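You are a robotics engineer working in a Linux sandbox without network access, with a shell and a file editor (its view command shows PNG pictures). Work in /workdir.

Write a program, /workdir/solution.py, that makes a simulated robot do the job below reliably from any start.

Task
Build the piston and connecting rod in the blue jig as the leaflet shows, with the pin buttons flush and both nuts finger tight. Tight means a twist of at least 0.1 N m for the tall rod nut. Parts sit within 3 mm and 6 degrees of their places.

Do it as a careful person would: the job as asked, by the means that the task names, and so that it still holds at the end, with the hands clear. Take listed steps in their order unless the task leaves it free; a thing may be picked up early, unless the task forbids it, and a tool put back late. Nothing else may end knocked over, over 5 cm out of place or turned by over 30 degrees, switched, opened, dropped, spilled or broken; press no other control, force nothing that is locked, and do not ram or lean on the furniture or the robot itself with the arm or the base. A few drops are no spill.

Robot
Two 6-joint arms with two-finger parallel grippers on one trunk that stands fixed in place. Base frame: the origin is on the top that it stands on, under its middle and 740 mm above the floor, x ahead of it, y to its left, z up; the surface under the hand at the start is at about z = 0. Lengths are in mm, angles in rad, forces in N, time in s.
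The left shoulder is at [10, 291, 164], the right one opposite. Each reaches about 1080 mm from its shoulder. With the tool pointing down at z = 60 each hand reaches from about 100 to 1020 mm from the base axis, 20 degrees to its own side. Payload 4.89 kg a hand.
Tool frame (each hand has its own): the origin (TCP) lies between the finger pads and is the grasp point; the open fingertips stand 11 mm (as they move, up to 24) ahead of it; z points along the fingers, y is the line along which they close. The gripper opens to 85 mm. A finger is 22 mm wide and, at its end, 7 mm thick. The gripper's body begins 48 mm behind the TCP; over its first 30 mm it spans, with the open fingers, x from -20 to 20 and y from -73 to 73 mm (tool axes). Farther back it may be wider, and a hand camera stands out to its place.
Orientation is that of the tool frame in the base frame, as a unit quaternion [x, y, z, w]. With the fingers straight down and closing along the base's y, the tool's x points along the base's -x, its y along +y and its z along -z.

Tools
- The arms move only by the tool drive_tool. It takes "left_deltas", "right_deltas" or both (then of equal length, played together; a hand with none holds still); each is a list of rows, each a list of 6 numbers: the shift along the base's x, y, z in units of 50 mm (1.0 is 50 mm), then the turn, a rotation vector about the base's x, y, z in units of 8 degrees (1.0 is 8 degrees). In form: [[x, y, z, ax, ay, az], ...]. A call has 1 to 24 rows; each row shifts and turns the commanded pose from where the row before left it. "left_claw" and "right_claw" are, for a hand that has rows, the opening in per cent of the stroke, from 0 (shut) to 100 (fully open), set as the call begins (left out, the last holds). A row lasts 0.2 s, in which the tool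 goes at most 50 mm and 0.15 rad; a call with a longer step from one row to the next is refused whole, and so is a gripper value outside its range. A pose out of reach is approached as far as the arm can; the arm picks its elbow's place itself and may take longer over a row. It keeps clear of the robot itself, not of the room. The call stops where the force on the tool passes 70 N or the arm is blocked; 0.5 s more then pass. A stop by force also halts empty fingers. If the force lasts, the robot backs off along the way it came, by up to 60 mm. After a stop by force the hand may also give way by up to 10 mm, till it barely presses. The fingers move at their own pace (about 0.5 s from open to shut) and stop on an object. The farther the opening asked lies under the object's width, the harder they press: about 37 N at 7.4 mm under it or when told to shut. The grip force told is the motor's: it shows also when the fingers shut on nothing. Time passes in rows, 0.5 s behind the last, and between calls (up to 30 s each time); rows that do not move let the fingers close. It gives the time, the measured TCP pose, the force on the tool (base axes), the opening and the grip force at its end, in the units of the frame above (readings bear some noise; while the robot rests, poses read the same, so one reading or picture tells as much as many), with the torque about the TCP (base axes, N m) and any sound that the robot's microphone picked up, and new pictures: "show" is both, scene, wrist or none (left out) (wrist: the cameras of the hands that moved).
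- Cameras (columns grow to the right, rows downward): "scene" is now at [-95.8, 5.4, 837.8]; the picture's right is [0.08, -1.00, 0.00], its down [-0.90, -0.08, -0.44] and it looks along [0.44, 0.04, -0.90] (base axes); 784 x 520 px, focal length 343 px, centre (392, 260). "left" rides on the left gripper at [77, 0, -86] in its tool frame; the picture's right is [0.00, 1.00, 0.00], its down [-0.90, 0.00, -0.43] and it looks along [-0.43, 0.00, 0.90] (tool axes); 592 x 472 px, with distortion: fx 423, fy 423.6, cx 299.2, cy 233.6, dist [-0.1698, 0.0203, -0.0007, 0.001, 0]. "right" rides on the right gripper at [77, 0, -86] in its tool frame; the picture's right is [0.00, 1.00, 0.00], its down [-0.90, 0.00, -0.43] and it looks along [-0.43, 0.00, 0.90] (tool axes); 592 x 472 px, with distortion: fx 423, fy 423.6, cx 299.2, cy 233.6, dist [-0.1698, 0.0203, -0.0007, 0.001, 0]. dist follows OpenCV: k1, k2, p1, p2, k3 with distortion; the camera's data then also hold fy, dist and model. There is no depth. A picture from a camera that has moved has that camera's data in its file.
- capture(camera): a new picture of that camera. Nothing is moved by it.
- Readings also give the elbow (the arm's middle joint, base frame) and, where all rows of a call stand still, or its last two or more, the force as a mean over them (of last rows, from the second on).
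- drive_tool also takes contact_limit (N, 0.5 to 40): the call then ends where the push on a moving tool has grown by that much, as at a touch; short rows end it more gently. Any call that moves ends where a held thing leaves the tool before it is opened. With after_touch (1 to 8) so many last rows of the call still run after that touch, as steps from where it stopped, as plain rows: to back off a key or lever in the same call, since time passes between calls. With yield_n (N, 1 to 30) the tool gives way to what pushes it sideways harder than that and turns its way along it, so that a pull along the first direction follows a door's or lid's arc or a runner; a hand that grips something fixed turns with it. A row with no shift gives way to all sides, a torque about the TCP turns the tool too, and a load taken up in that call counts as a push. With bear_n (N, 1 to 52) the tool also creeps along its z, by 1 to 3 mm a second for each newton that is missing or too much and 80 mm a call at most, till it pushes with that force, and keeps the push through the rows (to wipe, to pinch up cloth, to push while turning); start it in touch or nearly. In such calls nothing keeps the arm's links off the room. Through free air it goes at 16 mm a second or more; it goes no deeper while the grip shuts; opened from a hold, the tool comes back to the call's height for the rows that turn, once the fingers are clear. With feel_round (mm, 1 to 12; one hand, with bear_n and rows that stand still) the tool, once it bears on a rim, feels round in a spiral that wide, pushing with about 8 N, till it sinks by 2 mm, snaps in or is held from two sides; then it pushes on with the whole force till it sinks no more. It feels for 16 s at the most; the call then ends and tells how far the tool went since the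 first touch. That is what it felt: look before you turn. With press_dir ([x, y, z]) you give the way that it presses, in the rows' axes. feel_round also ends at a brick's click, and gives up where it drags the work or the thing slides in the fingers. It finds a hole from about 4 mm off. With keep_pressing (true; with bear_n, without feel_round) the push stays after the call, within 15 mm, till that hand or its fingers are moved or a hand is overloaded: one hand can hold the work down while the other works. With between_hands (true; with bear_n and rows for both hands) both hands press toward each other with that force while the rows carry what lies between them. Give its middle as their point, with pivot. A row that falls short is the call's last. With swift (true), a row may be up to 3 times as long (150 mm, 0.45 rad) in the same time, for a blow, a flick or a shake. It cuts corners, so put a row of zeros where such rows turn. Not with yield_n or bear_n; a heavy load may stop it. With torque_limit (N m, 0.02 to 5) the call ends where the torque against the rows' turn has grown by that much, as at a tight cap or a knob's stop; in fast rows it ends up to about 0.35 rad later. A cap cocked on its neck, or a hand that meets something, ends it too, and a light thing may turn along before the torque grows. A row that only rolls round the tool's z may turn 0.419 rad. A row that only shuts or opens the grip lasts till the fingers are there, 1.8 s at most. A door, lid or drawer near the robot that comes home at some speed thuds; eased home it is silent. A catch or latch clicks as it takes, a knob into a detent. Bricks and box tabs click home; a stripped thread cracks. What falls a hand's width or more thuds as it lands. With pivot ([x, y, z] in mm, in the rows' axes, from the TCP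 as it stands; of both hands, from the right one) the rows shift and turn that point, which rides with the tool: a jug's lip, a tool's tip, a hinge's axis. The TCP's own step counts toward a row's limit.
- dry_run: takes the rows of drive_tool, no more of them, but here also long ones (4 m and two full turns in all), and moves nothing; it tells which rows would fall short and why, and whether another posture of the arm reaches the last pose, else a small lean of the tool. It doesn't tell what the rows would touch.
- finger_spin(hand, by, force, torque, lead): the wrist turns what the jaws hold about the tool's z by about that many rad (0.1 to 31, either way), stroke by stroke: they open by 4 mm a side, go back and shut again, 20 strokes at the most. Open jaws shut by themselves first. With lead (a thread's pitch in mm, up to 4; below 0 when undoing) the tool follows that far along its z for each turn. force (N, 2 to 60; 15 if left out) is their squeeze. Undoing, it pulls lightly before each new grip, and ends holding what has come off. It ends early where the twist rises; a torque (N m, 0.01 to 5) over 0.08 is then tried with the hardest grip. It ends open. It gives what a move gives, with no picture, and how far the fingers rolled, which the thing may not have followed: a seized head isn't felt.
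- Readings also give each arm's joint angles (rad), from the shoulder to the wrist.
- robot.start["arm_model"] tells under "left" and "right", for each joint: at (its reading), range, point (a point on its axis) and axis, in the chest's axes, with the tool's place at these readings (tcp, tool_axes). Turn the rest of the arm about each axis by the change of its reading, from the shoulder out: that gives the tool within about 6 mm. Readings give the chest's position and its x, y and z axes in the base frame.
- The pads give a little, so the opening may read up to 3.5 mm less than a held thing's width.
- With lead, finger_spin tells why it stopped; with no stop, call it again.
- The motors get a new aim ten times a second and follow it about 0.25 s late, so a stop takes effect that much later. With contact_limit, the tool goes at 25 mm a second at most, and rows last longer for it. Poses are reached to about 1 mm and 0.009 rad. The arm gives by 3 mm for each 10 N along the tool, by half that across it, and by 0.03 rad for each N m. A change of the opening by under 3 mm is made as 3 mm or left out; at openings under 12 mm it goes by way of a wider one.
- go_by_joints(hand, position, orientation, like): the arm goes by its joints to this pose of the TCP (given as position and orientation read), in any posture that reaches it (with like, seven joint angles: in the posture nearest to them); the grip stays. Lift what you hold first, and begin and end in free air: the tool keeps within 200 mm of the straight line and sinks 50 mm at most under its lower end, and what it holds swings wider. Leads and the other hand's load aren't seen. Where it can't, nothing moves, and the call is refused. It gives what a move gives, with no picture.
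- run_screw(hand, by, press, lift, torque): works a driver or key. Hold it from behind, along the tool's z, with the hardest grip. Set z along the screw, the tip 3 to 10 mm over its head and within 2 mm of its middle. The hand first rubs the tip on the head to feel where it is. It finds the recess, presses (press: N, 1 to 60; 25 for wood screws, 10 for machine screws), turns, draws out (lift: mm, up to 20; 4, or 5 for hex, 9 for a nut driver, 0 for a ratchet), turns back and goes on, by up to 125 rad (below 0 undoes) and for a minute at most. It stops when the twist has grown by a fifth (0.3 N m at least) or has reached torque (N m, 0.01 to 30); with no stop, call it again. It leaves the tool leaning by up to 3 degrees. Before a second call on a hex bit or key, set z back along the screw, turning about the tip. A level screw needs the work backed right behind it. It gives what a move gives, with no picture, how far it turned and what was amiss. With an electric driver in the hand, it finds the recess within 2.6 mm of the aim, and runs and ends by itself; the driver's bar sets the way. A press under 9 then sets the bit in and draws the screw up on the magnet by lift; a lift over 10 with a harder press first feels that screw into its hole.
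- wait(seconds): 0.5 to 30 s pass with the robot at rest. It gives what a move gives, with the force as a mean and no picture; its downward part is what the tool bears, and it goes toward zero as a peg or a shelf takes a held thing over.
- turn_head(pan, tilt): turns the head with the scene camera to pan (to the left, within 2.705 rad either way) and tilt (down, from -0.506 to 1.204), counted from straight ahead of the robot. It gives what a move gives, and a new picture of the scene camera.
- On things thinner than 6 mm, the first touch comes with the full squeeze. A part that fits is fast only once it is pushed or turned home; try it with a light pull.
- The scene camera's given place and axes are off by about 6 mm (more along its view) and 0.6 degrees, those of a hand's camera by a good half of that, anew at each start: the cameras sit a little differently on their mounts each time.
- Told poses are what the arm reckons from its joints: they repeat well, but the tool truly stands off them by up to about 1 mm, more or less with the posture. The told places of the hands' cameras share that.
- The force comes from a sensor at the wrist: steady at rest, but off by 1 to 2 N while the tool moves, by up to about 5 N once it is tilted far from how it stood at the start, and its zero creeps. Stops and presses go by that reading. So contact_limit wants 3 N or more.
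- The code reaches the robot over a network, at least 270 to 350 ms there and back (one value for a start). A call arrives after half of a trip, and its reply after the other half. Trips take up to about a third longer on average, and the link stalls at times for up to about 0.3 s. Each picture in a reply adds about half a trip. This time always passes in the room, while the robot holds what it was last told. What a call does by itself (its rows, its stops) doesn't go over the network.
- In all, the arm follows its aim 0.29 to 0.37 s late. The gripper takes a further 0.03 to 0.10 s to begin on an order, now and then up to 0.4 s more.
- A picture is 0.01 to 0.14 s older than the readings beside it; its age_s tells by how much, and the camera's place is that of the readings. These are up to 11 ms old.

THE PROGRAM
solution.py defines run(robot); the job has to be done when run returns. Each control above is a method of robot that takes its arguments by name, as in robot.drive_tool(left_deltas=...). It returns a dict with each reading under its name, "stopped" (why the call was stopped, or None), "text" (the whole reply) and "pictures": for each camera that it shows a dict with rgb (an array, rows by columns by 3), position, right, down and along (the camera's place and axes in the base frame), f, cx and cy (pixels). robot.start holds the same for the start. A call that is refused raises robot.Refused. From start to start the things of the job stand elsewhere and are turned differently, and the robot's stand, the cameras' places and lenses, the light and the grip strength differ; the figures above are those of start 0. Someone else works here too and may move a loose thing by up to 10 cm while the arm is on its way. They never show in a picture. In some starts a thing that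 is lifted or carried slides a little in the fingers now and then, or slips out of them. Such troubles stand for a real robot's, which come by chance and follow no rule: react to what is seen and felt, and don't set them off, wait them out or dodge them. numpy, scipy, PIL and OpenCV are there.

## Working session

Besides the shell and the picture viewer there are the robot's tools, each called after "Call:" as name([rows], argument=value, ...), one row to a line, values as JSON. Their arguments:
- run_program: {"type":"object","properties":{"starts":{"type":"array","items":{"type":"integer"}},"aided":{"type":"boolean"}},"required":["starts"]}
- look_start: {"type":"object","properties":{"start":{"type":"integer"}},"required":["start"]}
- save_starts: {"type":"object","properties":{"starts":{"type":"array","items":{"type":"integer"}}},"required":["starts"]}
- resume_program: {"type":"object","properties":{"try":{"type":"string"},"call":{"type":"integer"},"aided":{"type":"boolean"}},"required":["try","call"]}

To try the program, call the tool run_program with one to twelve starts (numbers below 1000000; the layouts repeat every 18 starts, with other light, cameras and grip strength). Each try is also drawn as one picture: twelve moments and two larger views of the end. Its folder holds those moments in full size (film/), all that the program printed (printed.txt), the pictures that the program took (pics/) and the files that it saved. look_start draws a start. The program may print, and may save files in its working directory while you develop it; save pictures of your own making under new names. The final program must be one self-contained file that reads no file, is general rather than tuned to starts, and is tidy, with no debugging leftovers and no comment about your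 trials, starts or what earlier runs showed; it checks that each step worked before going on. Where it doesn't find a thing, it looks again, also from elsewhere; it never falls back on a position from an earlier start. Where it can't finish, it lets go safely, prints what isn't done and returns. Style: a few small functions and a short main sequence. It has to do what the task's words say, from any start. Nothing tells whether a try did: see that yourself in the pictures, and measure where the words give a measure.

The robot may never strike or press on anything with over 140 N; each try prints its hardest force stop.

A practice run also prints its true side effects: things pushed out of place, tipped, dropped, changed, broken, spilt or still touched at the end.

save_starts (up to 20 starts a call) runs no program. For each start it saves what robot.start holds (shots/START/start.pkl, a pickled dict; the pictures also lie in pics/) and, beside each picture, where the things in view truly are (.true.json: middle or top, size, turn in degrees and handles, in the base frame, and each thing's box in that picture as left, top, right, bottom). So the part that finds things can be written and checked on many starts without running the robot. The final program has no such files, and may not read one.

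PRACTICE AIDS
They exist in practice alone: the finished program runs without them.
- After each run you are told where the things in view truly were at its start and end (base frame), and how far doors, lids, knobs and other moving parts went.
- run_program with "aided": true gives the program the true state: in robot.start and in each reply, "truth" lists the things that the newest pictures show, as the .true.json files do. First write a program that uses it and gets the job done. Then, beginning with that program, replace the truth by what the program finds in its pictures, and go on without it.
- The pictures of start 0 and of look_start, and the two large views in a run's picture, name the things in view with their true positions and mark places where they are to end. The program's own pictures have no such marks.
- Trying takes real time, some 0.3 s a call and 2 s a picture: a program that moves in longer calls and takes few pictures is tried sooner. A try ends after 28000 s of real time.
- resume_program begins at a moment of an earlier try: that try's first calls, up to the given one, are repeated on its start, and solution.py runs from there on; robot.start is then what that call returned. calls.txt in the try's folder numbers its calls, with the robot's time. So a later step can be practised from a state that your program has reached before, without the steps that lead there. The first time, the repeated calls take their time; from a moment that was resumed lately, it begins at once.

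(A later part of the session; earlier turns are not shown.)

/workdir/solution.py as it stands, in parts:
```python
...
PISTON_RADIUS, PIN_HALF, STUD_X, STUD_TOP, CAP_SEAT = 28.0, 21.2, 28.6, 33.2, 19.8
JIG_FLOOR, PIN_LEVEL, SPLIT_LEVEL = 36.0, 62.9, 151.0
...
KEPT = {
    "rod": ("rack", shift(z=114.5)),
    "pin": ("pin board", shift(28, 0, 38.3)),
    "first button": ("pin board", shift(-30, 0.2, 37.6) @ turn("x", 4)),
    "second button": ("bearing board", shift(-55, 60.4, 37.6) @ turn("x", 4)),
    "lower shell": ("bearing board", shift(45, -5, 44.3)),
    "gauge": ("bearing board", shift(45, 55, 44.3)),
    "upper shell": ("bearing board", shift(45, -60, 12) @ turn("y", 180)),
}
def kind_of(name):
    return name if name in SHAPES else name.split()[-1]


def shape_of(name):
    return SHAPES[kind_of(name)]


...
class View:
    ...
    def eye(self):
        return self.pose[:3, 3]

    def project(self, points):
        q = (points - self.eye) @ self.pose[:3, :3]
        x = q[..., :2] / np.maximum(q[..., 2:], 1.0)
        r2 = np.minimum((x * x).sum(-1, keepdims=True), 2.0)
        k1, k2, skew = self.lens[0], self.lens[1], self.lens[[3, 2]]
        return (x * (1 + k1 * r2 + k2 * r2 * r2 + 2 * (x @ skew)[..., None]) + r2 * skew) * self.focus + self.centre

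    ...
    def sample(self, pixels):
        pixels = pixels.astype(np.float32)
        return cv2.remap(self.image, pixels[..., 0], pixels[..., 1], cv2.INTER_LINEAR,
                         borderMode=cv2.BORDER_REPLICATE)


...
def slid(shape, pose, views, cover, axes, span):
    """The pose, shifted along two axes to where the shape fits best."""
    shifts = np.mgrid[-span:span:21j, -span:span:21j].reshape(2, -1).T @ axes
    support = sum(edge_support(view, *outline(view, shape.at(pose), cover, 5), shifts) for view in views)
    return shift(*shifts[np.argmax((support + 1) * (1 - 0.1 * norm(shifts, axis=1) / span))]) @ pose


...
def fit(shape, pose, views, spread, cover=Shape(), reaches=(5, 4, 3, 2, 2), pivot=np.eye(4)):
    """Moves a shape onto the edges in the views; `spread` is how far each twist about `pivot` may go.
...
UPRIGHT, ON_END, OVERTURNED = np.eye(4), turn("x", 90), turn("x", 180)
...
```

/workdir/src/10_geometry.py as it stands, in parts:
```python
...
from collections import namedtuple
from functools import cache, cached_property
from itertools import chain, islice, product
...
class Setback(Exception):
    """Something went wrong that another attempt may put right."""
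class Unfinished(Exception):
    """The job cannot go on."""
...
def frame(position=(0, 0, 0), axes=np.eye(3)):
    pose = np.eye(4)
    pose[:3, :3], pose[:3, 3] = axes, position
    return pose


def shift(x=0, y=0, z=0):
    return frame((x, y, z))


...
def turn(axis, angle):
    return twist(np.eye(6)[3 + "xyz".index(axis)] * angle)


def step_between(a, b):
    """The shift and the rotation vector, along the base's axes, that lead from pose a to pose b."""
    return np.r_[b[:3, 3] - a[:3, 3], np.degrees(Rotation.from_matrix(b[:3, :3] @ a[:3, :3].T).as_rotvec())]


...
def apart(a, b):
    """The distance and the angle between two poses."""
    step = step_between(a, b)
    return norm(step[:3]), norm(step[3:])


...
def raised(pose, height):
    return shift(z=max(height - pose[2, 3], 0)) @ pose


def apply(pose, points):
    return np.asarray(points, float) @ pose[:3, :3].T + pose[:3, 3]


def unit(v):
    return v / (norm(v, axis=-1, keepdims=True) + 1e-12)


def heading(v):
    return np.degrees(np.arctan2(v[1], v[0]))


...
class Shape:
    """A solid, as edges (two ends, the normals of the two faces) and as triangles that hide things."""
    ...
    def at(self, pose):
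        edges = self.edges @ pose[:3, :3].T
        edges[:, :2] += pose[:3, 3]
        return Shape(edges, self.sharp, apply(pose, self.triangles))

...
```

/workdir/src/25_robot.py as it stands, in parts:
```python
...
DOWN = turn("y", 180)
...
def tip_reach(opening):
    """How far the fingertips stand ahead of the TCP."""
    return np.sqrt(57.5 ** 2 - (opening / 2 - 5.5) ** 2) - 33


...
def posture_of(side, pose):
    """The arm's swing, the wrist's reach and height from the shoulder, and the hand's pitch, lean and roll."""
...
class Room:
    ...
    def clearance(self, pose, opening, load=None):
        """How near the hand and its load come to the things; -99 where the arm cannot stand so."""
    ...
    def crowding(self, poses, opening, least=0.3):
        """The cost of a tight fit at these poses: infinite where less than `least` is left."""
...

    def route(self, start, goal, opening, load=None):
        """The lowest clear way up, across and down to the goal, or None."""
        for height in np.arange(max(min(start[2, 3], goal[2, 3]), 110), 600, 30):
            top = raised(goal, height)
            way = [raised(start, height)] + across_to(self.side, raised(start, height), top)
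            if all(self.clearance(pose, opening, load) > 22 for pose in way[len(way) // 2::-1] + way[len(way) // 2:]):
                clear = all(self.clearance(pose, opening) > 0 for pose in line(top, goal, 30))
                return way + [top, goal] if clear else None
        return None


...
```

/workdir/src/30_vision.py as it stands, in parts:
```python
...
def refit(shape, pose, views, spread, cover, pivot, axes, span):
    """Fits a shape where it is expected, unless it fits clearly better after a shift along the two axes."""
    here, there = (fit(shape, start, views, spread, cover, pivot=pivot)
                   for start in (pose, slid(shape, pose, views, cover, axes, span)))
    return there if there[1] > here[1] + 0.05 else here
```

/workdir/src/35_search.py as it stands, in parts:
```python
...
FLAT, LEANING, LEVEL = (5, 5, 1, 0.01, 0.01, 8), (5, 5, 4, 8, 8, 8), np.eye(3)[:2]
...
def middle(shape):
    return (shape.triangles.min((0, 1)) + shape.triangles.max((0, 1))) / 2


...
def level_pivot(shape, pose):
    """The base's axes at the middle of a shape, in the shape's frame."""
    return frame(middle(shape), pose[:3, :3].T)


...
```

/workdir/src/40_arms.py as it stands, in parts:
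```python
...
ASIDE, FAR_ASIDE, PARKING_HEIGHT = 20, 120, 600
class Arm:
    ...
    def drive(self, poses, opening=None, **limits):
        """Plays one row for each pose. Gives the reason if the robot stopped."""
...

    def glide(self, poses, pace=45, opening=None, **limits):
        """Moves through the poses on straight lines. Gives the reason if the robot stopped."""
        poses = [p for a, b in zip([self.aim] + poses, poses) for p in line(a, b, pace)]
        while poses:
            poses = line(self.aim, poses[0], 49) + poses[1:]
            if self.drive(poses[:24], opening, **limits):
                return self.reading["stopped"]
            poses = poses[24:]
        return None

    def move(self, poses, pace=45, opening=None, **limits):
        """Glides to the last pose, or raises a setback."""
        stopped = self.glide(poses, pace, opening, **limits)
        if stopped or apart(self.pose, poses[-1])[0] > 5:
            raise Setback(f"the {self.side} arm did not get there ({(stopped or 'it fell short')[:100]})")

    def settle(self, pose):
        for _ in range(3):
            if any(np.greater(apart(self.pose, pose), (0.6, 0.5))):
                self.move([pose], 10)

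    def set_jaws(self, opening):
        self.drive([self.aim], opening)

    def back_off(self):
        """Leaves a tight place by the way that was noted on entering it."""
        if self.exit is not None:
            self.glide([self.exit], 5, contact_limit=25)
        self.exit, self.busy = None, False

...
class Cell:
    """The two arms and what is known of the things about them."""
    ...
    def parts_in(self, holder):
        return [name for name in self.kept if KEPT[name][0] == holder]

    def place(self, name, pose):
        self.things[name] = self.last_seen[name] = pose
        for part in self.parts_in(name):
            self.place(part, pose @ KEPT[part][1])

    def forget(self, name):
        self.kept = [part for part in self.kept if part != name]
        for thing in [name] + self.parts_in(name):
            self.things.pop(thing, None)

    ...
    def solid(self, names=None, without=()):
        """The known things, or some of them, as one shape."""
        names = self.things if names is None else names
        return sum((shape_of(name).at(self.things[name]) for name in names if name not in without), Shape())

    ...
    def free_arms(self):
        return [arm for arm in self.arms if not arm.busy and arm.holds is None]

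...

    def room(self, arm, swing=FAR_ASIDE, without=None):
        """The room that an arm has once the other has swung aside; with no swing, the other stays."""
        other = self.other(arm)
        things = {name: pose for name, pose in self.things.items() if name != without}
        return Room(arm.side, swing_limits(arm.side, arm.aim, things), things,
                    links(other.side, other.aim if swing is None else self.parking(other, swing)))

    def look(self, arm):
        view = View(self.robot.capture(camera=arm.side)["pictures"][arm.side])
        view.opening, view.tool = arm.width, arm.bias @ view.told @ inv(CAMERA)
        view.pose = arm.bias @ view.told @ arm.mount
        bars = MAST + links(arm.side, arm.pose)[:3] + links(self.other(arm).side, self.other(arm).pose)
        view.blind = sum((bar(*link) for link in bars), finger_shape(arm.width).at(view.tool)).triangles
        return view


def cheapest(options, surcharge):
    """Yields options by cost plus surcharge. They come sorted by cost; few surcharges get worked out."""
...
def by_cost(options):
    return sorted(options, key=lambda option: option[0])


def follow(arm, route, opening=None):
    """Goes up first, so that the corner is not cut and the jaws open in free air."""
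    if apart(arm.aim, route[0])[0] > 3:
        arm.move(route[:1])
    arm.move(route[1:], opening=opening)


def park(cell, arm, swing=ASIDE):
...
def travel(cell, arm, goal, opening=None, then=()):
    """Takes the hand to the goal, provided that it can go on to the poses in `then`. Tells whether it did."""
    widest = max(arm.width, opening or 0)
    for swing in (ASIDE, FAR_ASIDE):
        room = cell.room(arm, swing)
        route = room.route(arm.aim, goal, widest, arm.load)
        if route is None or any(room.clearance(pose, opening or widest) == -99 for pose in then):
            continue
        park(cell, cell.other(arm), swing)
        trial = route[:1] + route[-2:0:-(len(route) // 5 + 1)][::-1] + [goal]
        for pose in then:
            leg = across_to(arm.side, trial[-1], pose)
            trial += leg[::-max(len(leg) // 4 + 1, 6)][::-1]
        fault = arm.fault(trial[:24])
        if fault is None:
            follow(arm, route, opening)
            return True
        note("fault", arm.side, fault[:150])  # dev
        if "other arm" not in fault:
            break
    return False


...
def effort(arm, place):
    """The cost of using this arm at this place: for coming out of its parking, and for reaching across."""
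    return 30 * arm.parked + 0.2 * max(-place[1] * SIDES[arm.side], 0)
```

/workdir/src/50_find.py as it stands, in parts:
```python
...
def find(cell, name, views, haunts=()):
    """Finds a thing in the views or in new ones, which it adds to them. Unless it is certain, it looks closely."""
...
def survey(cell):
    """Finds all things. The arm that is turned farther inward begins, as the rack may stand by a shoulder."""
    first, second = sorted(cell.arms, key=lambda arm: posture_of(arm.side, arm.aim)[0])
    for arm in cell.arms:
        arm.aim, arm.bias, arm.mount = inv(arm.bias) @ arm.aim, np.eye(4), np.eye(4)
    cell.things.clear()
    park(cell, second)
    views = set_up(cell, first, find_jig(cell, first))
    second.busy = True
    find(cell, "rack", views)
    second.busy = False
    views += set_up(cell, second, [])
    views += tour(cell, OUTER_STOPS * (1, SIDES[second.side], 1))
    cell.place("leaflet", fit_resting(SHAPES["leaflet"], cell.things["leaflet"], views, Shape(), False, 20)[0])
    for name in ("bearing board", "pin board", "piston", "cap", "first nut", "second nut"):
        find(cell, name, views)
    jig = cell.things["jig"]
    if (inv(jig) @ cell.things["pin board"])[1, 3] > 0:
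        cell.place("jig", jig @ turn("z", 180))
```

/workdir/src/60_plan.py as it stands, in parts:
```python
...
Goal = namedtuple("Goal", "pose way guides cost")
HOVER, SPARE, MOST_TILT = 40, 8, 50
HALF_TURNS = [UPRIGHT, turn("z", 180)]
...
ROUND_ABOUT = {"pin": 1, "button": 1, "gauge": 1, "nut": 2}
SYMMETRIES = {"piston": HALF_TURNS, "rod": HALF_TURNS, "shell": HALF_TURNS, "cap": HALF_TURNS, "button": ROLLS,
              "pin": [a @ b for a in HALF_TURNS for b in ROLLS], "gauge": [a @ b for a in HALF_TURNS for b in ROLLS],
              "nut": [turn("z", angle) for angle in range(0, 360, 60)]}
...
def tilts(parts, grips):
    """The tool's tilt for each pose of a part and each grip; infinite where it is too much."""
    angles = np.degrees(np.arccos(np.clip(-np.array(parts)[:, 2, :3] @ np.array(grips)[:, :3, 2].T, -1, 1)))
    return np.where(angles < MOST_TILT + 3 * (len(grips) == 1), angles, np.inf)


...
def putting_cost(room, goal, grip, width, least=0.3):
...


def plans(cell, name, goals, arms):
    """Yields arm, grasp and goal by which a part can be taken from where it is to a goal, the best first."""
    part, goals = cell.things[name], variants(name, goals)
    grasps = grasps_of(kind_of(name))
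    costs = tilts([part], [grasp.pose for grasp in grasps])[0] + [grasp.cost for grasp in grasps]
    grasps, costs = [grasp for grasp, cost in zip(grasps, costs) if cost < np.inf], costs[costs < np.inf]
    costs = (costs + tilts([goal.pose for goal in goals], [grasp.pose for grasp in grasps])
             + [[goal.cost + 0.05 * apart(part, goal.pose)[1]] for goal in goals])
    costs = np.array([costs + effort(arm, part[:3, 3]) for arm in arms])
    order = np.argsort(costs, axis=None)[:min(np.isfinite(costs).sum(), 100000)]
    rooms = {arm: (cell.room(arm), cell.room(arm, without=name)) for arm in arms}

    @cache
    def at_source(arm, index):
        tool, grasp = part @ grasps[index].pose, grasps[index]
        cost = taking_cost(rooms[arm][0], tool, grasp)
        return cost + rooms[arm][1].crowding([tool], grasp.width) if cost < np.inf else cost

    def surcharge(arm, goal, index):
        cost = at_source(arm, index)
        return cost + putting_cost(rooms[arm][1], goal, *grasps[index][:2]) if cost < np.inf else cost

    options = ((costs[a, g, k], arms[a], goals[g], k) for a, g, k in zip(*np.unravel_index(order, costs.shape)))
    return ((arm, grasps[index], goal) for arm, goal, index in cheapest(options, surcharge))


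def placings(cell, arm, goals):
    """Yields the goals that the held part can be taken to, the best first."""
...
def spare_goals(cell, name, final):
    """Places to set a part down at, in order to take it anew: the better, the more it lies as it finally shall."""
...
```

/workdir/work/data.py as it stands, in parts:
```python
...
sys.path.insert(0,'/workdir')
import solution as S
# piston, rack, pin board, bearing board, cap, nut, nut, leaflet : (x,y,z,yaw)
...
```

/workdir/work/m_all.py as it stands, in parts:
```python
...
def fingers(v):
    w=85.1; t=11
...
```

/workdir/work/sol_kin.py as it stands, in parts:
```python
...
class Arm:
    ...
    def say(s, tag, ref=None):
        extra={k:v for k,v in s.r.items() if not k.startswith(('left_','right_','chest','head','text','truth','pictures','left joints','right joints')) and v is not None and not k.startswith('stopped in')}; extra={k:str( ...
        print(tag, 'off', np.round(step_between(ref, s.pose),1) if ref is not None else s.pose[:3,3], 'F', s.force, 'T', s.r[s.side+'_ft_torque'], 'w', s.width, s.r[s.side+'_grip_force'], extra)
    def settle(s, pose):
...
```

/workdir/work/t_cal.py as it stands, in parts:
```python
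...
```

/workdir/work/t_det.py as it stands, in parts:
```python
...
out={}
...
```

```bash
cd /workdir/src && python3 - <<'E'
def sub(path, old, new):
    s=open(path).read(); assert s.count(old)==1,(path,old,s.count(old)); open(path,'w').write(s.replace(old,new))
sub('25_robot.py','''    def route(self, start, goal, opening, load=None):''','''    def route(self, start, goal, opening, load):''')
sub('40_arms.py','def room(self, arm, swing=FAR_ASIDE, without=None):','def room(self, arm, swing=FAR_ASIDE, without=()):')
sub('40_arms.py','if name != without}','if name not in without}')
sub('60_plan.py','without=name))','without=[name]))')
sub('40_arms.py','''    if apart(arm.aim, route[0])[0] > 3:
        arm.move(route[:1])
    arm.move(route[1:], opening=opening)''','''    if apart(arm.aim, route[0])[0] > 3:
        arm.move(route[:1])
    if opening is not None and opening != arm.opening:
        arm.set_jaws(opening)
    arm.move(route[1:])''')
sub('40_arms.py','''    widest = max(arm.width, opening or 0)
''','''    width = arm.width if opening is None else opening
''')
sub('40_arms.py','goal, widest, arm.load)','goal, width, arm.load)')
sub('40_arms.py','room.clearance(pose, opening or widest)','room.clearance(pose, width)')
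sub('40_arms.py','''    def glide(self, poses, pace=45, opening=None, **limits):''','''    def glide(self, poses, pace=45, **limits):''')
sub('40_arms.py','self.drive(poses[:24], opening, **limits)','self.drive(poses[:24], **limits)')
sub('40_arms.py','def move(self, poses, pace=45, opening=None, **limits):','def move(self, poses, pace=45, **limits):')
sub('40_arms.py','self.glide(poses, pace, opening, **limits)','self.glide(poses, pace, **limits)')
sub('40_arms.py','''        view.blind = sum(''','''        keep(view, arm, self)  # dev
        view.blind = sum(''')
E
cat > 70_job.py <<'E'


# ---------------------------------------------------------------- taking and putting

UP, OUT, FAR_SIDE = np.array([0.0, 0, 1]), np.array([0.0, -1, 0]), turn("z", 180)
NUT_DROP, THREAD_PITCH = 5.9, 1.25

# Where each part is let go, in the jig's frame, and the way from there to where it sets out.
SEATS = {
    "piston": (shift(z=JIG_FLOOR), 122 * UP),
    "rod": (shift(z=SPLIT_LEVEL), 107 * UP),
    "pin": (shift(0, -21, PIN_LEVEL), 42 * OUT),
    "first button": (shift(0, -32.5, PIN_LEVEL), 26 * OUT),
    "second button": (FAR_SIDE @ shift(0, -32.5, PIN_LEVEL), -26 * OUT),
    "lower shell": (shift(z=SPLIT_LEVEL), 70 * UP),
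    "gauge": (shift(z=SPLIT_LEVEL), 62 * UP),
    "upper shell": (shift(z=SPLIT_LEVEL) @ turn("y", 180), 46 * UP),
    "cap": (shift(z=SPLIT_LEVEL), 46 * UP),
    "first nut": (shift(STUD_X, 0, SPLIT_LEVEL + STUD_TOP - NUT_DROP) @ turn("z", 30), 19 * UP),
    "second nut": (shift(-STUD_X, 0, SPLIT_LEVEL + STUD_TOP - NUT_DROP) @ turn("z", 30), 19 * UP),
}
IN_THE_BORE = ("pin", "first button", "second button")
NUDGES = ((0, 0), (0, 0), (1, 0), (-1, 0), (0, 1), (0, -1))


def goal_of(cell, name):
    jig, (seat, way) = cell.things["jig"], SEATS[name]
    return Goal(jig @ seat, jig[:3, :3] @ way, ["piston"] if name in IN_THE_BORE else ["jig"] + cell.built, 0)


def sits_at(name, pose, seat):
    kind, limits = kind_of(name), (7, 15) if name in IN_THE_BORE else (2.5, 5)
    for same in SYMMETRIES[kind]:
        step = step_between(np.eye(4), inv(seat @ same) @ pose)
        if kind in ROUND_ABOUT:
            step[3 + ROUND_ABOUT[kind]] = 0
        if norm(step[:3]) < limits[0] and norm(step[3:]) < limits[1]:
            return True
    return False


def confirm(cell, name, view):
    """Fits a part anew in a close view, by way of its holder if it is in one. Raises a setback if it is gone."""
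    for thing in ([KEPT[name][0]] if name in cell.kept else []) + [name]:
        shape, pose = cell.shape(thing), cell.things[thing]
        cover = cell.solid(without=[thing] + cell.parts_in(thing))
        spread = (0.7, 0.7, 0.2, 0.01, 0.01, 1.5) if thing in cell.kept else (3, 3, 0.3, 0.01, 0.01, 6)
        pose, quality = refit(shape, pose, [view], spread, cover, level_pivot(shape, pose), LEVEL, 5)
        note("confirm", thing, inv(cell.things[thing]) @ pose, quality)  # dev
        if quality < 0.33:
            cell.forget(thing)
            raise Setback(f"the {thing} is not where it was")
        cell.place(thing, pose)


def take(cell, name, goals, arms):
    """Picks a part up so that it can go to one of the goals. Gives the arm, or None if there is no such grasp."""
    for arm, grasp, goal in islice(plans(cell, name, goals, arms), 20):
        tool, end = cell.things[name] @ grasp.pose, goal.pose @ grasp.pose
        then = [tool, raised(tool, 280), frame(goal.way) @ end, end]
        if travel(cell, arm, tool @ shift(z=-HOVER), grasp.opening, then):
            break
    else:
        return None
    note("take", name, arm.side, grasp.pose, grasp.opening, grasp.cost, tilts([cell.things[name], goal.pose], [grasp.pose]).ravel())  # dev
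    arm.exit = arm.aim
    confirm(cell, name, cell.look(arm))
    part, tool = cell.things[name], cell.things[name] @ grasp.pose
    cell.forget(name)
    arm.settle(tool @ shift(z=-HOVER))
    arm.move([tool], 5, contact_limit=9)
    arm.settle(tool)
    arm.set_jaws(0)
    if abs(arm.width - grasp.width) > 2.4:
        arm.set_jaws(grasp.opening)
        raise Setback(f"the fingers missed the {name}")
    arm.holds, arm.grip, arm.exit = name, grasp.pose, None
    stuck_in = kind_of(name) == "button" and part[2, 3] > 30
    way_out = frame(part[:3, :3] @ OUT * 18) @ tool if stuck_in else shift(z=15) @ tool
    arm.move([way_out], 4, contact_limit=20)
    return arm


def check_hold(cell, arm):
    """Raises a setback if the part has left the fingers."""
    if arm.holds is not None and arm.width < 8:
        name, arm.holds = arm.holds, None
        cell.last_seen[name] = arm.pose @ inv(arm.grip)
        raise Setback(f"the {name} slipped out of the fingers")


def grip_seen(arm, view):
    """The grip on the held part as the hand's own camera shows it, for the part may have slid."""
    expected, pivot = view.tool @ inv(arm.grip), arm.grip @ shift(z=18)
    pose, quality = refit(shape_of(arm.holds), expected, [view], (1.5, 0.2, 1.5, 0.7, 5, 0.7), Shape(), pivot,
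                          view.tool[:3, [0, 2]].T, 8)
    note("in hand", arm.holds, inv(expected @ pivot) @ pose @ pivot, quality)  # dev
    return inv(pose) @ view.tool if quality > 0.25 else arm.grip


def sighted(cell, view, guides, held=Shape()):
    """The shift from where the guides are known to be to where this view has them."""
    if not guides:
        return np.eye(4)
    error, quality = refit(cell.solid(guides), np.eye(4), [view], (1.5, 1.5, 0.3, 0.01, 0.01, 1),
                           cell.solid(without=guides) + held, frame(cell.things[guides[0]][:3, 3]), LEVEL, 3)
    note("sighted", guides[0], inv(cell.things[guides[0]]) @ error @ cell.things[guides[0]], quality)  # dev
    return error if quality > 0.25 else np.eye(4)


def inspect(cell, arm, name, goal):
    """Notes where a part that was just let go is seen, or that it is not seen near its goal."""
    view, shape = cell.look(arm), shape_of(name)
    cell.forget(name)
    view.pose = inv(sighted(cell, view, goal.guides, shape.at(goal.pose))) @ view.pose
    pose, quality = fit(shape, goal.pose, [view], (1, 1, 1, 2, 2, 2), cell.solid(), pivot=frame(middle(shape)))
    note("inspect", name, inv(goal.pose) @ pose, quality)  # dev
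    cell.last_seen[name] = goal.pose
    if quality > 0.3:
        cell.place(name, pose)


def insert(cell, arm, goal):
    """Lines the held part up by sight and feeds it to its goal by feel, a little aside if it jams."""
    way = unit(goal.way)
    sideways = np.linalg.svd(way[None])[2][1:]
    for nudge in NUDGES:
        check_hold(cell, arm)
        view = cell.look(arm)
        arm.grip = grip_seen(arm, view)
        if putting_cost(cell.room(arm, None), goal, arm.grip, arm.width, -1.5) == np.inf:
            raise Setback(f"the {arm.holds} has slid too far in the fingers")
        held = shape_of(arm.holds).at(view.tool @ inv(arm.grip))
        end = frame(nudge @ sideways) @ sighted(cell, view, goal.guides, held) @ goal.pose @ arm.grip
        arm.exit = frame(goal.way) @ end
        arm.settle(arm.exit)
        arm.glide([frame(-5 * way) @ end], 4, contact_limit=8)
        short = (arm.pose - end)[:3, 3] @ way
        note("insert", arm.holds, nudge, short, arm.reading[arm.side + "_force"])  # dev
        check_hold(cell, arm)
        if short < 2.5:
            return
        arm.back_off()
    raise Setback(f"the {arm.holds} does not go in")


def put(cell, arm, goals):
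    """Brings the held part to one of the goals and lets it go. Tells whether any was within reach."""
    for goal in islice(placings(cell, arm, goals), 10):
        end = goal.pose @ arm.grip
        if travel(cell, arm, frame(goal.way) @ end, then=[end]):
            break
    else:
        return False
    insert(cell, arm, goal)
    name, arm.holds, arm.exit = arm.holds, None, arm.aim @ shift(z=-HOVER)
    cell.last_seen[name] = goal.pose
    arm.set_jaws(arm.width + SPARE)
    arm.back_off()
    inspect(cell, arm, name, goal)
    return True


def know(cell, name):
    """Finds a part again if its place is not known."""
    if name not in cell.things and name in cell.kept:
        find(cell, KEPT[name][0], [])
    elif name not in cell.things:
        haunts = [goal_of(cell, name).pose, cell.last_seen[name]]
        if name in KEPT and KEPT[name][0] in cell.things:
            haunts.append(cell.things[KEPT[name][0]] @ KEPT[name][1])
        find(cell, name, [], haunts)


def install(cell, name, arms=None, before=lambda: None):
    """Brings a part to its seat, or else to where it can be taken better. Tells whether it is seated."""
    goal, arms = goal_of(cell, name), arms or cell.arms
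    arm = next((arm for arm in cell.arms if arm.holds == name), None)
    if name not in cell.built and arm is None:
        know(cell, name)
        if not sits_at(name, cell.things[name], goal.pose):
            arm = take(cell, name, [goal], arms) or take(cell, name, spare_goals(cell, name, goal), cell.free_arms())
            if arm is None:
                cell.forget(name)
                raise Setback(f"the {name} cannot be taken")
    if arm is not None:
        if arm in arms:
            before()
        if not (arm in arms and put(cell, arm, [goal]) or put(cell, arm, spare_goals(cell, name, goal))):
            raise Setback(f"there is nowhere to put the {name}")
    if name not in cell.built and name in cell.things and sits_at(name, cell.things[name], goal.pose):
        cell.place(name, goal.pose)
        cell.built.append(name)
    return name in cell.built


# ---------------------------------------------------------------- pin and buttons

FLUSH = 26.5


def arm_beside(cell, side):
    """The arm on the jig's near side (-1), where the pin board is, or on its far side (1)."""
    return cell.arms[int(cell.things["jig"][1, 1] * side < 0)]


def press(cell, side, depth):
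    """Pushes along the bore with shut fingers, at most to `depth` from the middle, and stays there.

    Gives how far from the middle they stopped."""
    arm, room = arm_beside(cell, side), cell.room(arm_beside(cell, side), without=IN_THE_BORE)
    bore = cell.things["jig"] @ turn("z", 90 + 90 * side) @ shift(z=PIN_LEVEL - 1)
    styles = by_cost((abs(tilt - 28) + abs(lean) + 40 * flipped,
                      turn("y", lean) @ turn("z", 90) @ turn("y", -tilt) @ DOWN @ shift(11, 0, -tip_reach(0))
                      @ HALF_TURNS[flipped]) for tilt, lean, flipped in product((15, 22, 30, 45), (0, -25, 25), (0, 1)))

    def tool(y, style):
        return bore @ shift(y=-y) @ style

    for style, in cheapest(styles, lambda style: 4 * room.crowding([tool(y, style) for y in (60, 45, 34)], 0, 2)):
        if travel(cell, arm, tool(60, style), 0, [tool(depth, style)]):
            break
    else:
        raise Setback(f"the {arm.side} hand cannot reach the bore")
    arm.exit, arm.busy = tool(60, style), True
    arm.settle(arm.exit)
    arm.glide([tool(depth, style)], 2.5, contact_limit=9)
    reached = -(inv(bore) @ arm.pose @ inv(style))[1, 3]
    note("press", side, style, reached, arm.reading[arm.side + "_force"])  # dev
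    if reached > FLUSH + 3.5:
        raise Setback(f"it sticks {reached - FLUSH:.0f} mm out of the bore")
    return reached


def fit_pin(cell):
    if not install(cell, "pin"):
        return False
    press(cell, -1, FLUSH)
    cell.place("pin", cell.things["jig"] @ shift(z=PIN_LEVEL))
    arm_beside(cell, -1).back_off()
    return True


def shows_brass(cell, arm, pose):
    """Whether the arm's camera sees a button's face at this pose, as yellower than the piston above it."""
    view = cell.look(arm)
    patch = np.mgrid[-3:4, 0:1, -4:3].reshape(3, -1).T
    face, wall = (view.sample(view.project(apply(pose, patch + (0, 0, z)))[None])[0].mean(0) for z in (0, 15))
    note("brass", face, wall)  # dev
    return face[0] / face[2] > 1.2 * wall[0] / wall[2]


def fit_buttons(cell):
    """One hand holds the first button in while the other fits the second, as they slide with the pin."""
    def hold():
        if not near.busy:
            press(cell, -1, FLUSH)

    near, far = arm_beside(cell, -1), arm_beside(cell, 1)
    if not install(cell, "first button"):
        return False
    if "second button" in cell.built or not cell.things.get("second button") is None and far.holds is None and \
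            next(plans(cell, "second button", [goal_of(cell, "second button")], [far]), None):
        hold()
    if not install(cell, "second button", [far], hold):
        return False
    hold()
    press(cell, 1, FLUSH - 5)
    gap = abs((inv(cell.things["jig"]) @ (far.pose - near.pose))[1, 3])
    for name, arm, side in (("first button", near, UPRIGHT), ("second button", far, FAR_SIDE)):
        arm.back_off()
        arm.set_jaws(40)
        cell.place(name, cell.things["jig"] @ side @ shift(0, -FLUSH, PIN_LEVEL))
        if not shows_brass(cell, arm, cell.things[name]):
            note("NO BRASS", name)  # dev
    return True


# ---------------------------------------------------------------- nuts

STROKE, TIP_LEVEL, NUT_OPENING = 240, 182.0, 17


def roll(arm, stud, angle, pace, opening, levels, **limits):
    """Sets the jaws, then rolls the hand about the stud; the tips are at the first level, then go on to the others."""
    def pose(yaw, level):
        return stud @ turn("z", yaw) @ shift(z=level - stud[2, 3]) @ DOWN @ shift(z=-tip_reach(13))

    start = heading(-(inv(stud) @ arm.aim)[:3, 0])
    count = int(np.ceil(abs(angle) / pace))
    path = np.linspace((start, levels[1]), (start + angle, levels[2]), count + 1)
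    rows = [pose(start, levels[0])] * 2 + [pose(*step) for step in path] + [pose(start + angle, levels[3])]
    stopped = arm.drive(rows, opening, **limits)
    note("roll", angle, start, heading(-(inv(stud) @ arm.pose)[:3, 0]), (inv(stud) @ arm.pose)[:3, 3], arm.width, arm.reading[arm.side + "_force"], arm.reading[arm.side + "_ft_torque"], stopped)  # dev
    return stopped


def tighten(cell, name):
    """Runs a nut down in strokes till it resists, then twists it slowly to finger tight."""
    goal = goal_of(cell, name)
    stud = goal.pose @ turn("z", -30)

    def over(yaw, level):
        return stud @ turn("z", yaw) @ shift(z=level - stud[2, 3]) @ DOWN @ shift(z=-tip_reach(13))

    def unease(arm, yaw):
        middle_roll = posture_of(arm.side, over(yaw - STROKE / 2, 200))[5]
        sweep = [over(yaw - angle, 200) for angle in range(0, STROKE + 1, 40)]
        return abs(middle_roll) + rooms[arm].crowding(sweep, 25, -50) if abs(middle_roll) < 50 else np.inf

    rooms = {arm: cell.room(arm, without=[name]) for arm in cell.arms}
    starts = by_cost((3 * effort(arm, stud[:3, 3]), arm, yaw) for arm in cell.arms for yaw in range(30, 360, 60))
    for arm, yaw in cheapest(starts, unease):
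        if travel(cell, arm, over(yaw, 222), 24, [over(yaw - angle, TIP_LEVEL) for angle in (0, 120, 240)]):
            break
    else:
        raise Setback(f"no hand can turn the {name}")
    stud = sighted(cell, cell.look(arm), goal.guides) @ stud
    arm.exit = over(yaw, 222)
    arm.settle(arm.exit)
    lead = THREAD_PITCH * STROKE / 360
    arm.move([over(yaw, TIP_LEVEL + lead)], 5, contact_limit=9) if False else None
    arm.set_jaws(NUT_OPENING + 1)
    arm.move([over(yaw, TIP_LEVEL + lead)], 5, contact_limit=9)
    top, low, high = TIP_LEVEL + lead, TIP_LEVEL, TIP_LEVEL + 6
    for count in range(14):
        stopped = roll(arm, stud, -STROKE, 22 if count < 8 else 12, 0, (top, top, low, low), torque_limit=0.12)
        if stopped:
            break
        if roll(arm, stud, STROKE, 22, NUT_OPENING, (low, high, high, top)):
            raise Setback(f"the hand met something by the {name}")
    for limit in (0.16, 0.2):
        roll(arm, stud, 60, 22, NUT_OPENING, (low, high, high, low))
        roll(arm, stud, -40, 2, 0, (low, low, low, low), torque_limit=limit)
    arm.set_jaws(NUT_OPENING)
    arm.exit = shift(z=HOVER) @ arm.aim
    arm.back_off()
    arm.set_jaws(40)
    tight = goal._replace(pose=shift(z=SPLIT_LEVEL + CAP_SEAT - goal.pose[2, 3]) @ stud @ turn("z", heading(-(inv(stud) @ arm.aim)[:3, 0])), guides=["jig"] + [part for part in cell.built if part != name])
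    inspect(cell, arm, name, tight)
    cell.place(name, tight.pose)
    return True


def fit_nut(cell, name):
    return install(cell, name) and tighten(cell, name)
E
cat > 90_main.py <<'E'


# ---------------------------------------------------------------- the job

def recover(cell):
    for arm in cell.arms:
        with suppress(Setback):
            check_hold(cell, arm)
        arm.back_off()


def persist(cell, step, *parts):
    """Repeats a step until it tells that it is done."""
    for _ in range(12):
        try:
            if step(cell, *parts):
                return
        except (Setback, cell.robot.Refused) as setback:
            print("Setback:", setback)
            note("SETBACK", setback)  # dev
            recover(cell)
    raise Unfinished("all attempts failed")


def clear_hands(cell):
    """Sets down what is still held and parks both arms."""
    for arm in cell.arms:
        if arm.holds is not None and not put(cell, arm, spare_goals(cell, arm.holds, goal_of(cell, arm.holds))):
            return False
    for arm in sorted(cell.arms, key=lambda arm: -arm.aim[2, 3]):
        park(cell, arm)
    return True


def run(robot):
    cell = Cell(robot)
    steps = [("finding the things", survey), ("piston", install, "piston"), ("rod", install, "rod"),
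             ("pin", fit_pin), ("pin buttons", fit_buttons),
             *((part, install, part) for part in ("lower shell", "gauge", "upper shell", "cap")),
             *((nut, fit_nut, nut) for nut in ("first nut", "second nut")),
             ("pressing the buttons flush again", fit_buttons)]
    steps = resumed(cell, steps)  # dev
    try:
        while steps:
            checkpoint(cell, steps)  # dev
            persist(cell, *steps[0][1:])
            steps.pop(0)
    except Unfinished as reason:
        print(f"Stopped, as {reason}. Not done: {', '.join(step[0] for step in steps)}.")
        note("UNFINISHED", reason)  # dev
        recover(cell)
    try:
        persist(cell, clear_hands)
    except Unfinished:
        print("The hands could not be taken clear.")
E
cat > dev.py <<'E'


import pickle, os, time, traceback
LOG = []
STATE = dict(t=0, calls=0, pics=0, robot=None)
def fmt(a):
    if isinstance(a, np.ndarray) and a.shape == (4, 4):
        return "[%.1f %.1f %.1f | %.1f %.1f %.1f]" % tuple(step_between(np.eye(4), a))
    if isinstance(a, (np.ndarray, list, tuple)) and len(a) and not isinstance(a[0], str):
        return "(" + " ".join("%.2f" % x if abs(x) < 1 else "%.1f" % x for x in np.ravel(a)) + ")"
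    if isinstance(a, (float, np.floating)):
        return "%.2f" % a
    return str(a)[:200]
def note(*args):
    with open("log.txt", "a") as f:
        f.write("%6.1f " % STATE["t"] + " ".join(fmt(a) for a in args) + "\n")
def watch(arm, poses, limits):
    r = arm.reading; STATE["t"] = r["t"]
    with open("moves.txt", "a") as f:
        f.write("%6.1f %s n%d %s miss %s F %s w %.1f %s %s\n" % (r["t"], arm.side, len(poses), fmt(arm.pose), fmt(step_between(poses[-1], arm.pose)), fmt(r[arm.side + "_force"]), arm.width, limits or "", r["stopped"] or ""))
    if r["stopped"] and not limits:
        note("STOP", arm.side, arm.pose, r["stopped"])
    extra = [k for k in r if "sound" in k or "heard" in k or "micro" in k]
    if extra:
        note("SOUND", [str(r[k]) for k in extra])
def keep(view, arm, cell):
    STATE["pics"] += 1
    note("pic", STATE["pics"], arm.side)
    os.makedirs("views", exist_ok=True)
    meta = {k: v for k, v in view.__dict__.items() if k not in ("image", "field", "blind")}
    pickle.dump(dict(meta=meta, things=dict(cell.things), holds=arm.holds, grip=arm.grip, side=arm.side, kept=list(cell.kept), built=list(cell.built),
                     poses={a.side: a.pose for a in cell.arms}), open("views/%03d.pkl" % STATE["pics"], "wb"))
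def checkpoint(cell, steps):
    note("=====", steps[0][0], "cpu", time.process_time())
    state = dict(left=len(steps), t=STATE["t"], things=cell.things, last_seen=cell.last_seen, kept=cell.kept, built=cell.built,
                 arms=[{k: v for k, v in arm.__dict__.items() if k not in ("robot", "reading")} for arm in cell.arms])
    pickle.dump(state, open("state%02d.pkl" % len(steps), "wb"))
RESUME = None
def resumed(cell, steps):
    if RESUME is None:
        return steps
    state = pickle.loads(RESUME)
    cell.things, cell.last_seen, cell.kept, cell.built = state["things"], state["last_seen"], state["kept"], state["built"]
    reading = cell.robot.wait(seconds=0.5)
    for arm, saved in zip(cell.arms, state["arms"]):
        arm.__dict__.update(saved); arm.reading = reading
    return steps[-state["left"]:]
E
cat > build.sh <<'E'
#!/bin/sh
# usage: build.sh dev [state.pkl to resume from] | final
cd /workdir/src
if [ "$1" = final ]; then cat [1-9]*.py | grep -v '# dev$' > ../solution.py
else cat [1-9]*.py dev.py > ../solution.py
  [ -n "$2" ] && python3 -c "print('RESUME =', repr(open('/workdir/$2','rb').read()))" >> ../solution.py
fi
cd ..; python3 -c "import solution" && wc -l solution.py
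E
sed -i 's/^from functools import/from contextlib import suppress\nfrom functools import/' 10_geometry.py
cat >> 50_find.py <<'E'
    return True
E
./build.sh dev; cd ../work; export OMP_NUM_THREADS=1 OPENBLAS_NUM_THREADS=1; python3 t_cal.py | cut -c1-110 | sed -n '7p;9p'; (python3 t_det.py 0 1 2 3 4 5 6 7 8 > a.txt & python3 t_det.py 9 10 11 12 13 14 15 16 17 > b.txt; wait); cat a.txt b.txt
```

```text
1745 solution.py
0.78 6 [272.35 -19.14  -1.  ] l-r [ 0.45 -1.16  0.32  0.12] q 0.79 0.79 [ 1.75 -0.05 -3.26  0.29 -0.25  0.02] 
0.72 8 [220.54  29.88  -1.14] l-r [1.62 1.35 0.44 0.12] q 0.78 0.73 [-1.88  0.27 -6.21  0.03 -0.21  0.13] [-0.
Still running in the background as job /tmp/bash_jobs.1000/8e5b4d8f3436 (pid 3825).
```

```bash
cd /workdir; cat work/a.txt work/b.txt; ls /tmp/bash_jobs.1000/8e5b4d8f3436; ps aux | grep t_det | head; wc -l src/*.py
```

```text
0 lea 0.89 e9 | rac 0.78 e1 | pin 0.74 e0 | bea 0.80 e1 | pis 0.86 e1 | cap 0.78 e2 | fir 0.83 e1 | sec 0.79 e1 73
1 lea 0.88 e-1 | rac 0.64 e3 | pin 0.81 e2 | bea 0.80 e3 | pis 0.85 e2 | cap 0.74 e3 | fir 0.91 e2 | sec 0.49 e5 t98 61
2 lea 0.90 e-1 | rac 0.72 e1 | pin 0.72 e2 | bea 0.80 e1 | pis 0.85 e1 | cap 0.70 e2 | fir 0.87 e0 | sec 0.84 e1 63
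3 lea 0.94 e9 | rac 0.77 e1 | pin 0.82 e2 | bea 0.71 e3 | pis 0.84 e2 | cap 0.81 e3 | fir 0.83 e234 t1 [ 183.9 -394.8] | sec 0.74 e3 64
4 lea 0.53 e4 | rac 0.76 e1 | pin 0.75 e2 | bea 0.79 e1 | pis 0.87 e1 | cap 0.78 e1 | fir 0.89 e1 | sec 0.88 e1 58
5 lea 0.78 e8 | rac 0.77 e1 | pin 0.72 e3 | bea 0.69 e2 | pis 0.86 e1 | cap 0.61 e1 t90 | fir 0.80 e2 | sec 0.80 e1 60
6 lea 0.96 e9 | rac 0.82 e2 | pin 0.83 e2 | bea 0.78 e1 | pis 0.79 e1 | cap 0.72 e1 | fir 0.83 e1 | sec 0.81 e1 54
7 lea 0.86 e10 | rac 0.72 e1 | pin 0.84 e2 | bea 0.71 e1 | pis 0.85 e1 | cap 0.79 e3 t10 | fir 0.78 e1 | sec 0.77 e1 61
8 lea 0.96 e11 | rac 0.61 e6 [182.3 213.9] | pin 0.77 e2 | bea 0.69 e2 | pis 0.86 e2 | cap 0.72 e2 | fir 0.77 e2 | sec 0.75 e2 t2 56
9 lea 0.89 e8 | rac 0.76 e1 | pin 0.72 e2 | bea 0.67 e2 | pis 0.87 e1 | cap 0.69 e1 t1 | fir 0.85 e2 | sec 0.80 e1 63
10 lea 0.92 e9 | rac 0.77 e1 | pin 0.78 e2 | bea 0.72 e0 | pis 0.88 e1 | cap 0.80 e1 | fir 0.85 e0 | sec 0.79 e0 63
11 lea 0.92 e10 | rac 0.80 e1 | pin 0.90 e2 | bea 0.81 e1 | pis 0.87 e1 | cap 0.84 e1 t8 | fir 0.93 e1 | sec 0.91 e1 58
12 lea 0.89 e9 | rac 0.73 e1 | pin 0.73 e2 | bea 0.70 e1 | pis 0.78 e2 | cap 0.75 e2 | fir 0.82 e2 | sec 0.47 e2 t98 60
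13 lea 0.89 e9 | rac 0.79 e1 | pin 0.79 e3 | bea 0.71 e1 | pis 0.81 e1 | cap 0.77 e2 | fir 0.90 e1 | sec 0.89 e1 61
14 lea 0.85 e11 | rac 0.64 e2 | pin 0.82 e2 | bea 0.71 e2 | pis 0.82 e1 | cap 0.55 e1 t89 | fir 0.78 e1 | sec 0.73 e2 63
15 lea 0.73 e8 | rac 0.66 e4 | pin 0.62 e3 | bea 0.70 e4 | pis 0.75 e3 | cap 0.74 e3 t2 | fir 0.85 e4 | sec 0.44 e1 t97 60
16 lea 0.95 e11 | rac 0.80 e2 | pin 0.72 e2 | bea 0.78 e2 | pis 0.90 e2 | cap 0.74 e2 | fir 0.86 e2 | sec 0.81 e2 64
17 lea 0.61 e6 | rac 0.81 e1 | pin 0.64 e2 | bea 0.82 e2 | pis 0.87 e2 | cap 0.79 e2 | fir 0.83 e2 | sec 0.81 e2 54
pid
rc
stderr
stdout
waiter
agent     3873  0.0  0.0   4320  2652 ?        S    17:03   0:00 grep t_det
  174 src/10_geometry.py
  126 src/20_models.py
  168 src/25_robot.py
  150 src/30_vision.py
  219 src/35_search.py
  239 src/40_arms.py
   99 src/50_find.py
  122 src/60_plan.py
  346 src/70_job.py
   55 src/90_main.py
   47 src/dev.py
 1745 total
```

```bash
cd /workdir
src/build.sh dev
```

```text
1745 solution.py
```

Call:
run_program(starts=[0,4,10])

```text
start 0: the program ran to its end; ended at 830 s after 380 calls; force stops 0; side effects: none; picture: runs/017_start0/film.png
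truly, at the start (base frame, mm): new piston middle [457.0, 57.0, 24.0], turned 179.0 degrees; connecting rod middle [302.0, 165.0, 80.0], turned -77.0 degrees; gudgeon pin middle [264.0, 305.0, 38.0], turned -56.0 degrees; pin button middle [316.0, 332.0, 38.0], turned 124.0 degrees; bearing shell middle [368.0, -220.0, 32.0], turned -89.0 degrees; crankpin gauge middle [367.0, -160.0, 44.0], turned -89.0 degrees; bearing shell middle [368.0, -275.0, 24.0], turned -89.0 degrees; rod cap middle [179.0, -273.0, 18.0], turned -70.0 degrees; tall rod nut middle [254.0, -370.0, 8.0], turned 149.0 degrees; tall rod nut middle [442.0, -282.0, 8.0], turned 23.0 degrees; leaflet middle [642.0, 20.0, 133.0], turned -90.0 degrees; rod rack middle [302.0, 165.0, 51.0], turned -77.0 degrees; bearing board middle [323.0, -216.0, 24.0], turned -89.0 degrees
truly, at the end (base frame, mm): new piston middle [272.0, -19.0, 60.0], turned 90.0 degrees; connecting rod middle [272.0, -20.0, 117.0], turned -90.0 degrees; pin button middle [272.0, 0.0, 63.0], turned -180.0 degrees; bearing shell middle [272.0, -19.0, 162.0], turned -90.0 degrees; rod cap middle [272.0, -19.0, 169.0], turned -90.0 degrees; tall rod nut middle [243.0, -20.0, 184.0], turned 17.0 degrees; tall rod nut middle [300.0, -19.0, 184.0], turned -134.0 degrees

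start 4: the program ran to its end; ended at 998 s after 436 calls; force stops 0; side effects: none; picture: runs/017_start4/film.png
truly, at the start (base frame, mm): new piston middle [383.0, -116.0, 24.0], turned -15.0 degrees; connecting rod middle [321.0, 81.0, 80.0], turned -118.0 degrees; gudgeon pin middle [253.0, 270.0, 38.0], turned -82.0 degrees; bearing shell middle [386.0, -299.0, 32.0], turned -77.0 degrees; crankpin gauge middle [372.0, -240.0, 44.0], turned -77.0 degrees; bearing shell middle [399.0, -352.0, 24.0], turned -77.0 degrees; rod cap middle [225.0, -123.0, 28.0], turned -124.0 degrees; tall rod nut middle [200.0, -199.0, 8.0], turned -103.0 degrees; tall rod nut middle [302.0, -123.0, 18.0], turned 97.0 degrees; leaflet middle [564.0, 27.0, 133.0], turned -90.0 degrees; rod rack middle [321.0, 81.0, 51.0], turned -118.0 degrees
truly, at the end (base frame, mm): new piston middle [272.0, -69.0, 60.0], turned -89.0 degrees; connecting rod middle [272.0, -70.0, 117.0], turned -90.0 degrees; pin button middle [272.0, -49.0, 63.0], turned 0.0 degrees; bearing shell middle [273.0, -70.0, 162.0], turned -90.0 degrees; rod cap middle [272.0, -70.0, 169.0], turned -90.0 degrees; tall rod nut middle [301.0, -70.0, 185.0], turned -97.0 degrees; tall rod nut middle [244.0, -70.0, 178.0], turned 159.0 degrees

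start 10: the program ran to its end; ended at 1093 s after 529 calls; force stops 0; side effects: none; picture: runs/017_start10/film.png
truly, at the start (base frame, mm): new piston middle [127.0, 129.0, 24.0], turned 13.0 degrees; connecting rod middle [305.0, 127.0, 80.0], turned -106.0 degrees; gudgeon pin middle [206.0, 251.0, 38.0], turned -93.0 degrees; bearing shell middle [373.0, -257.0, 32.0], turned -91.0 degrees; crankpin gauge middle [374.0, -197.0, 44.0], turned -91.0 degrees; bearing shell middle [372.0, -312.0, 24.0], turned -91.0 degrees; rod cap middle [289.0, -111.0, 18.0], turned 58.0 degrees; tall rod nut middle [198.0, -208.0, 8.0], turned -109.0 degrees; leaflet middle [575.0, 97.0, 133.0], turned -103.0 degrees; rod rack middle [305.0, 127.0, 51.0], turned -106.0 degrees
truly, at the end (base frame, mm): new piston middle [272.0, -20.0, 60.0], turned 90.0 degrees; connecting rod middle [272.0, -20.0, 117.0], turned -90.0 degrees; gudgeon pin middle [272.0, -15.0, 63.0], turned 90.0 degrees; pin button middle [272.0, 4.0, 62.0], turned 174.0 degrees; bearing shell middle [272.0, -21.0, 163.0], turned -90.0 degrees; rod cap middle [272.0, -20.0, 169.0], turned 90.0 degrees; tall rod nut middle [244.0, -20.0, 184.0], turned 130.0 degrees; tall rod nut middle [301.0, -20.0, 185.0], turned 173.0 degrees
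Setback: the pin does not go in
Setback: the left arm did not get there (stopped in row 9 (left hand): the force on the tool changed by as much as was asked; the commanded p)
Setback: the pin does not go in
```

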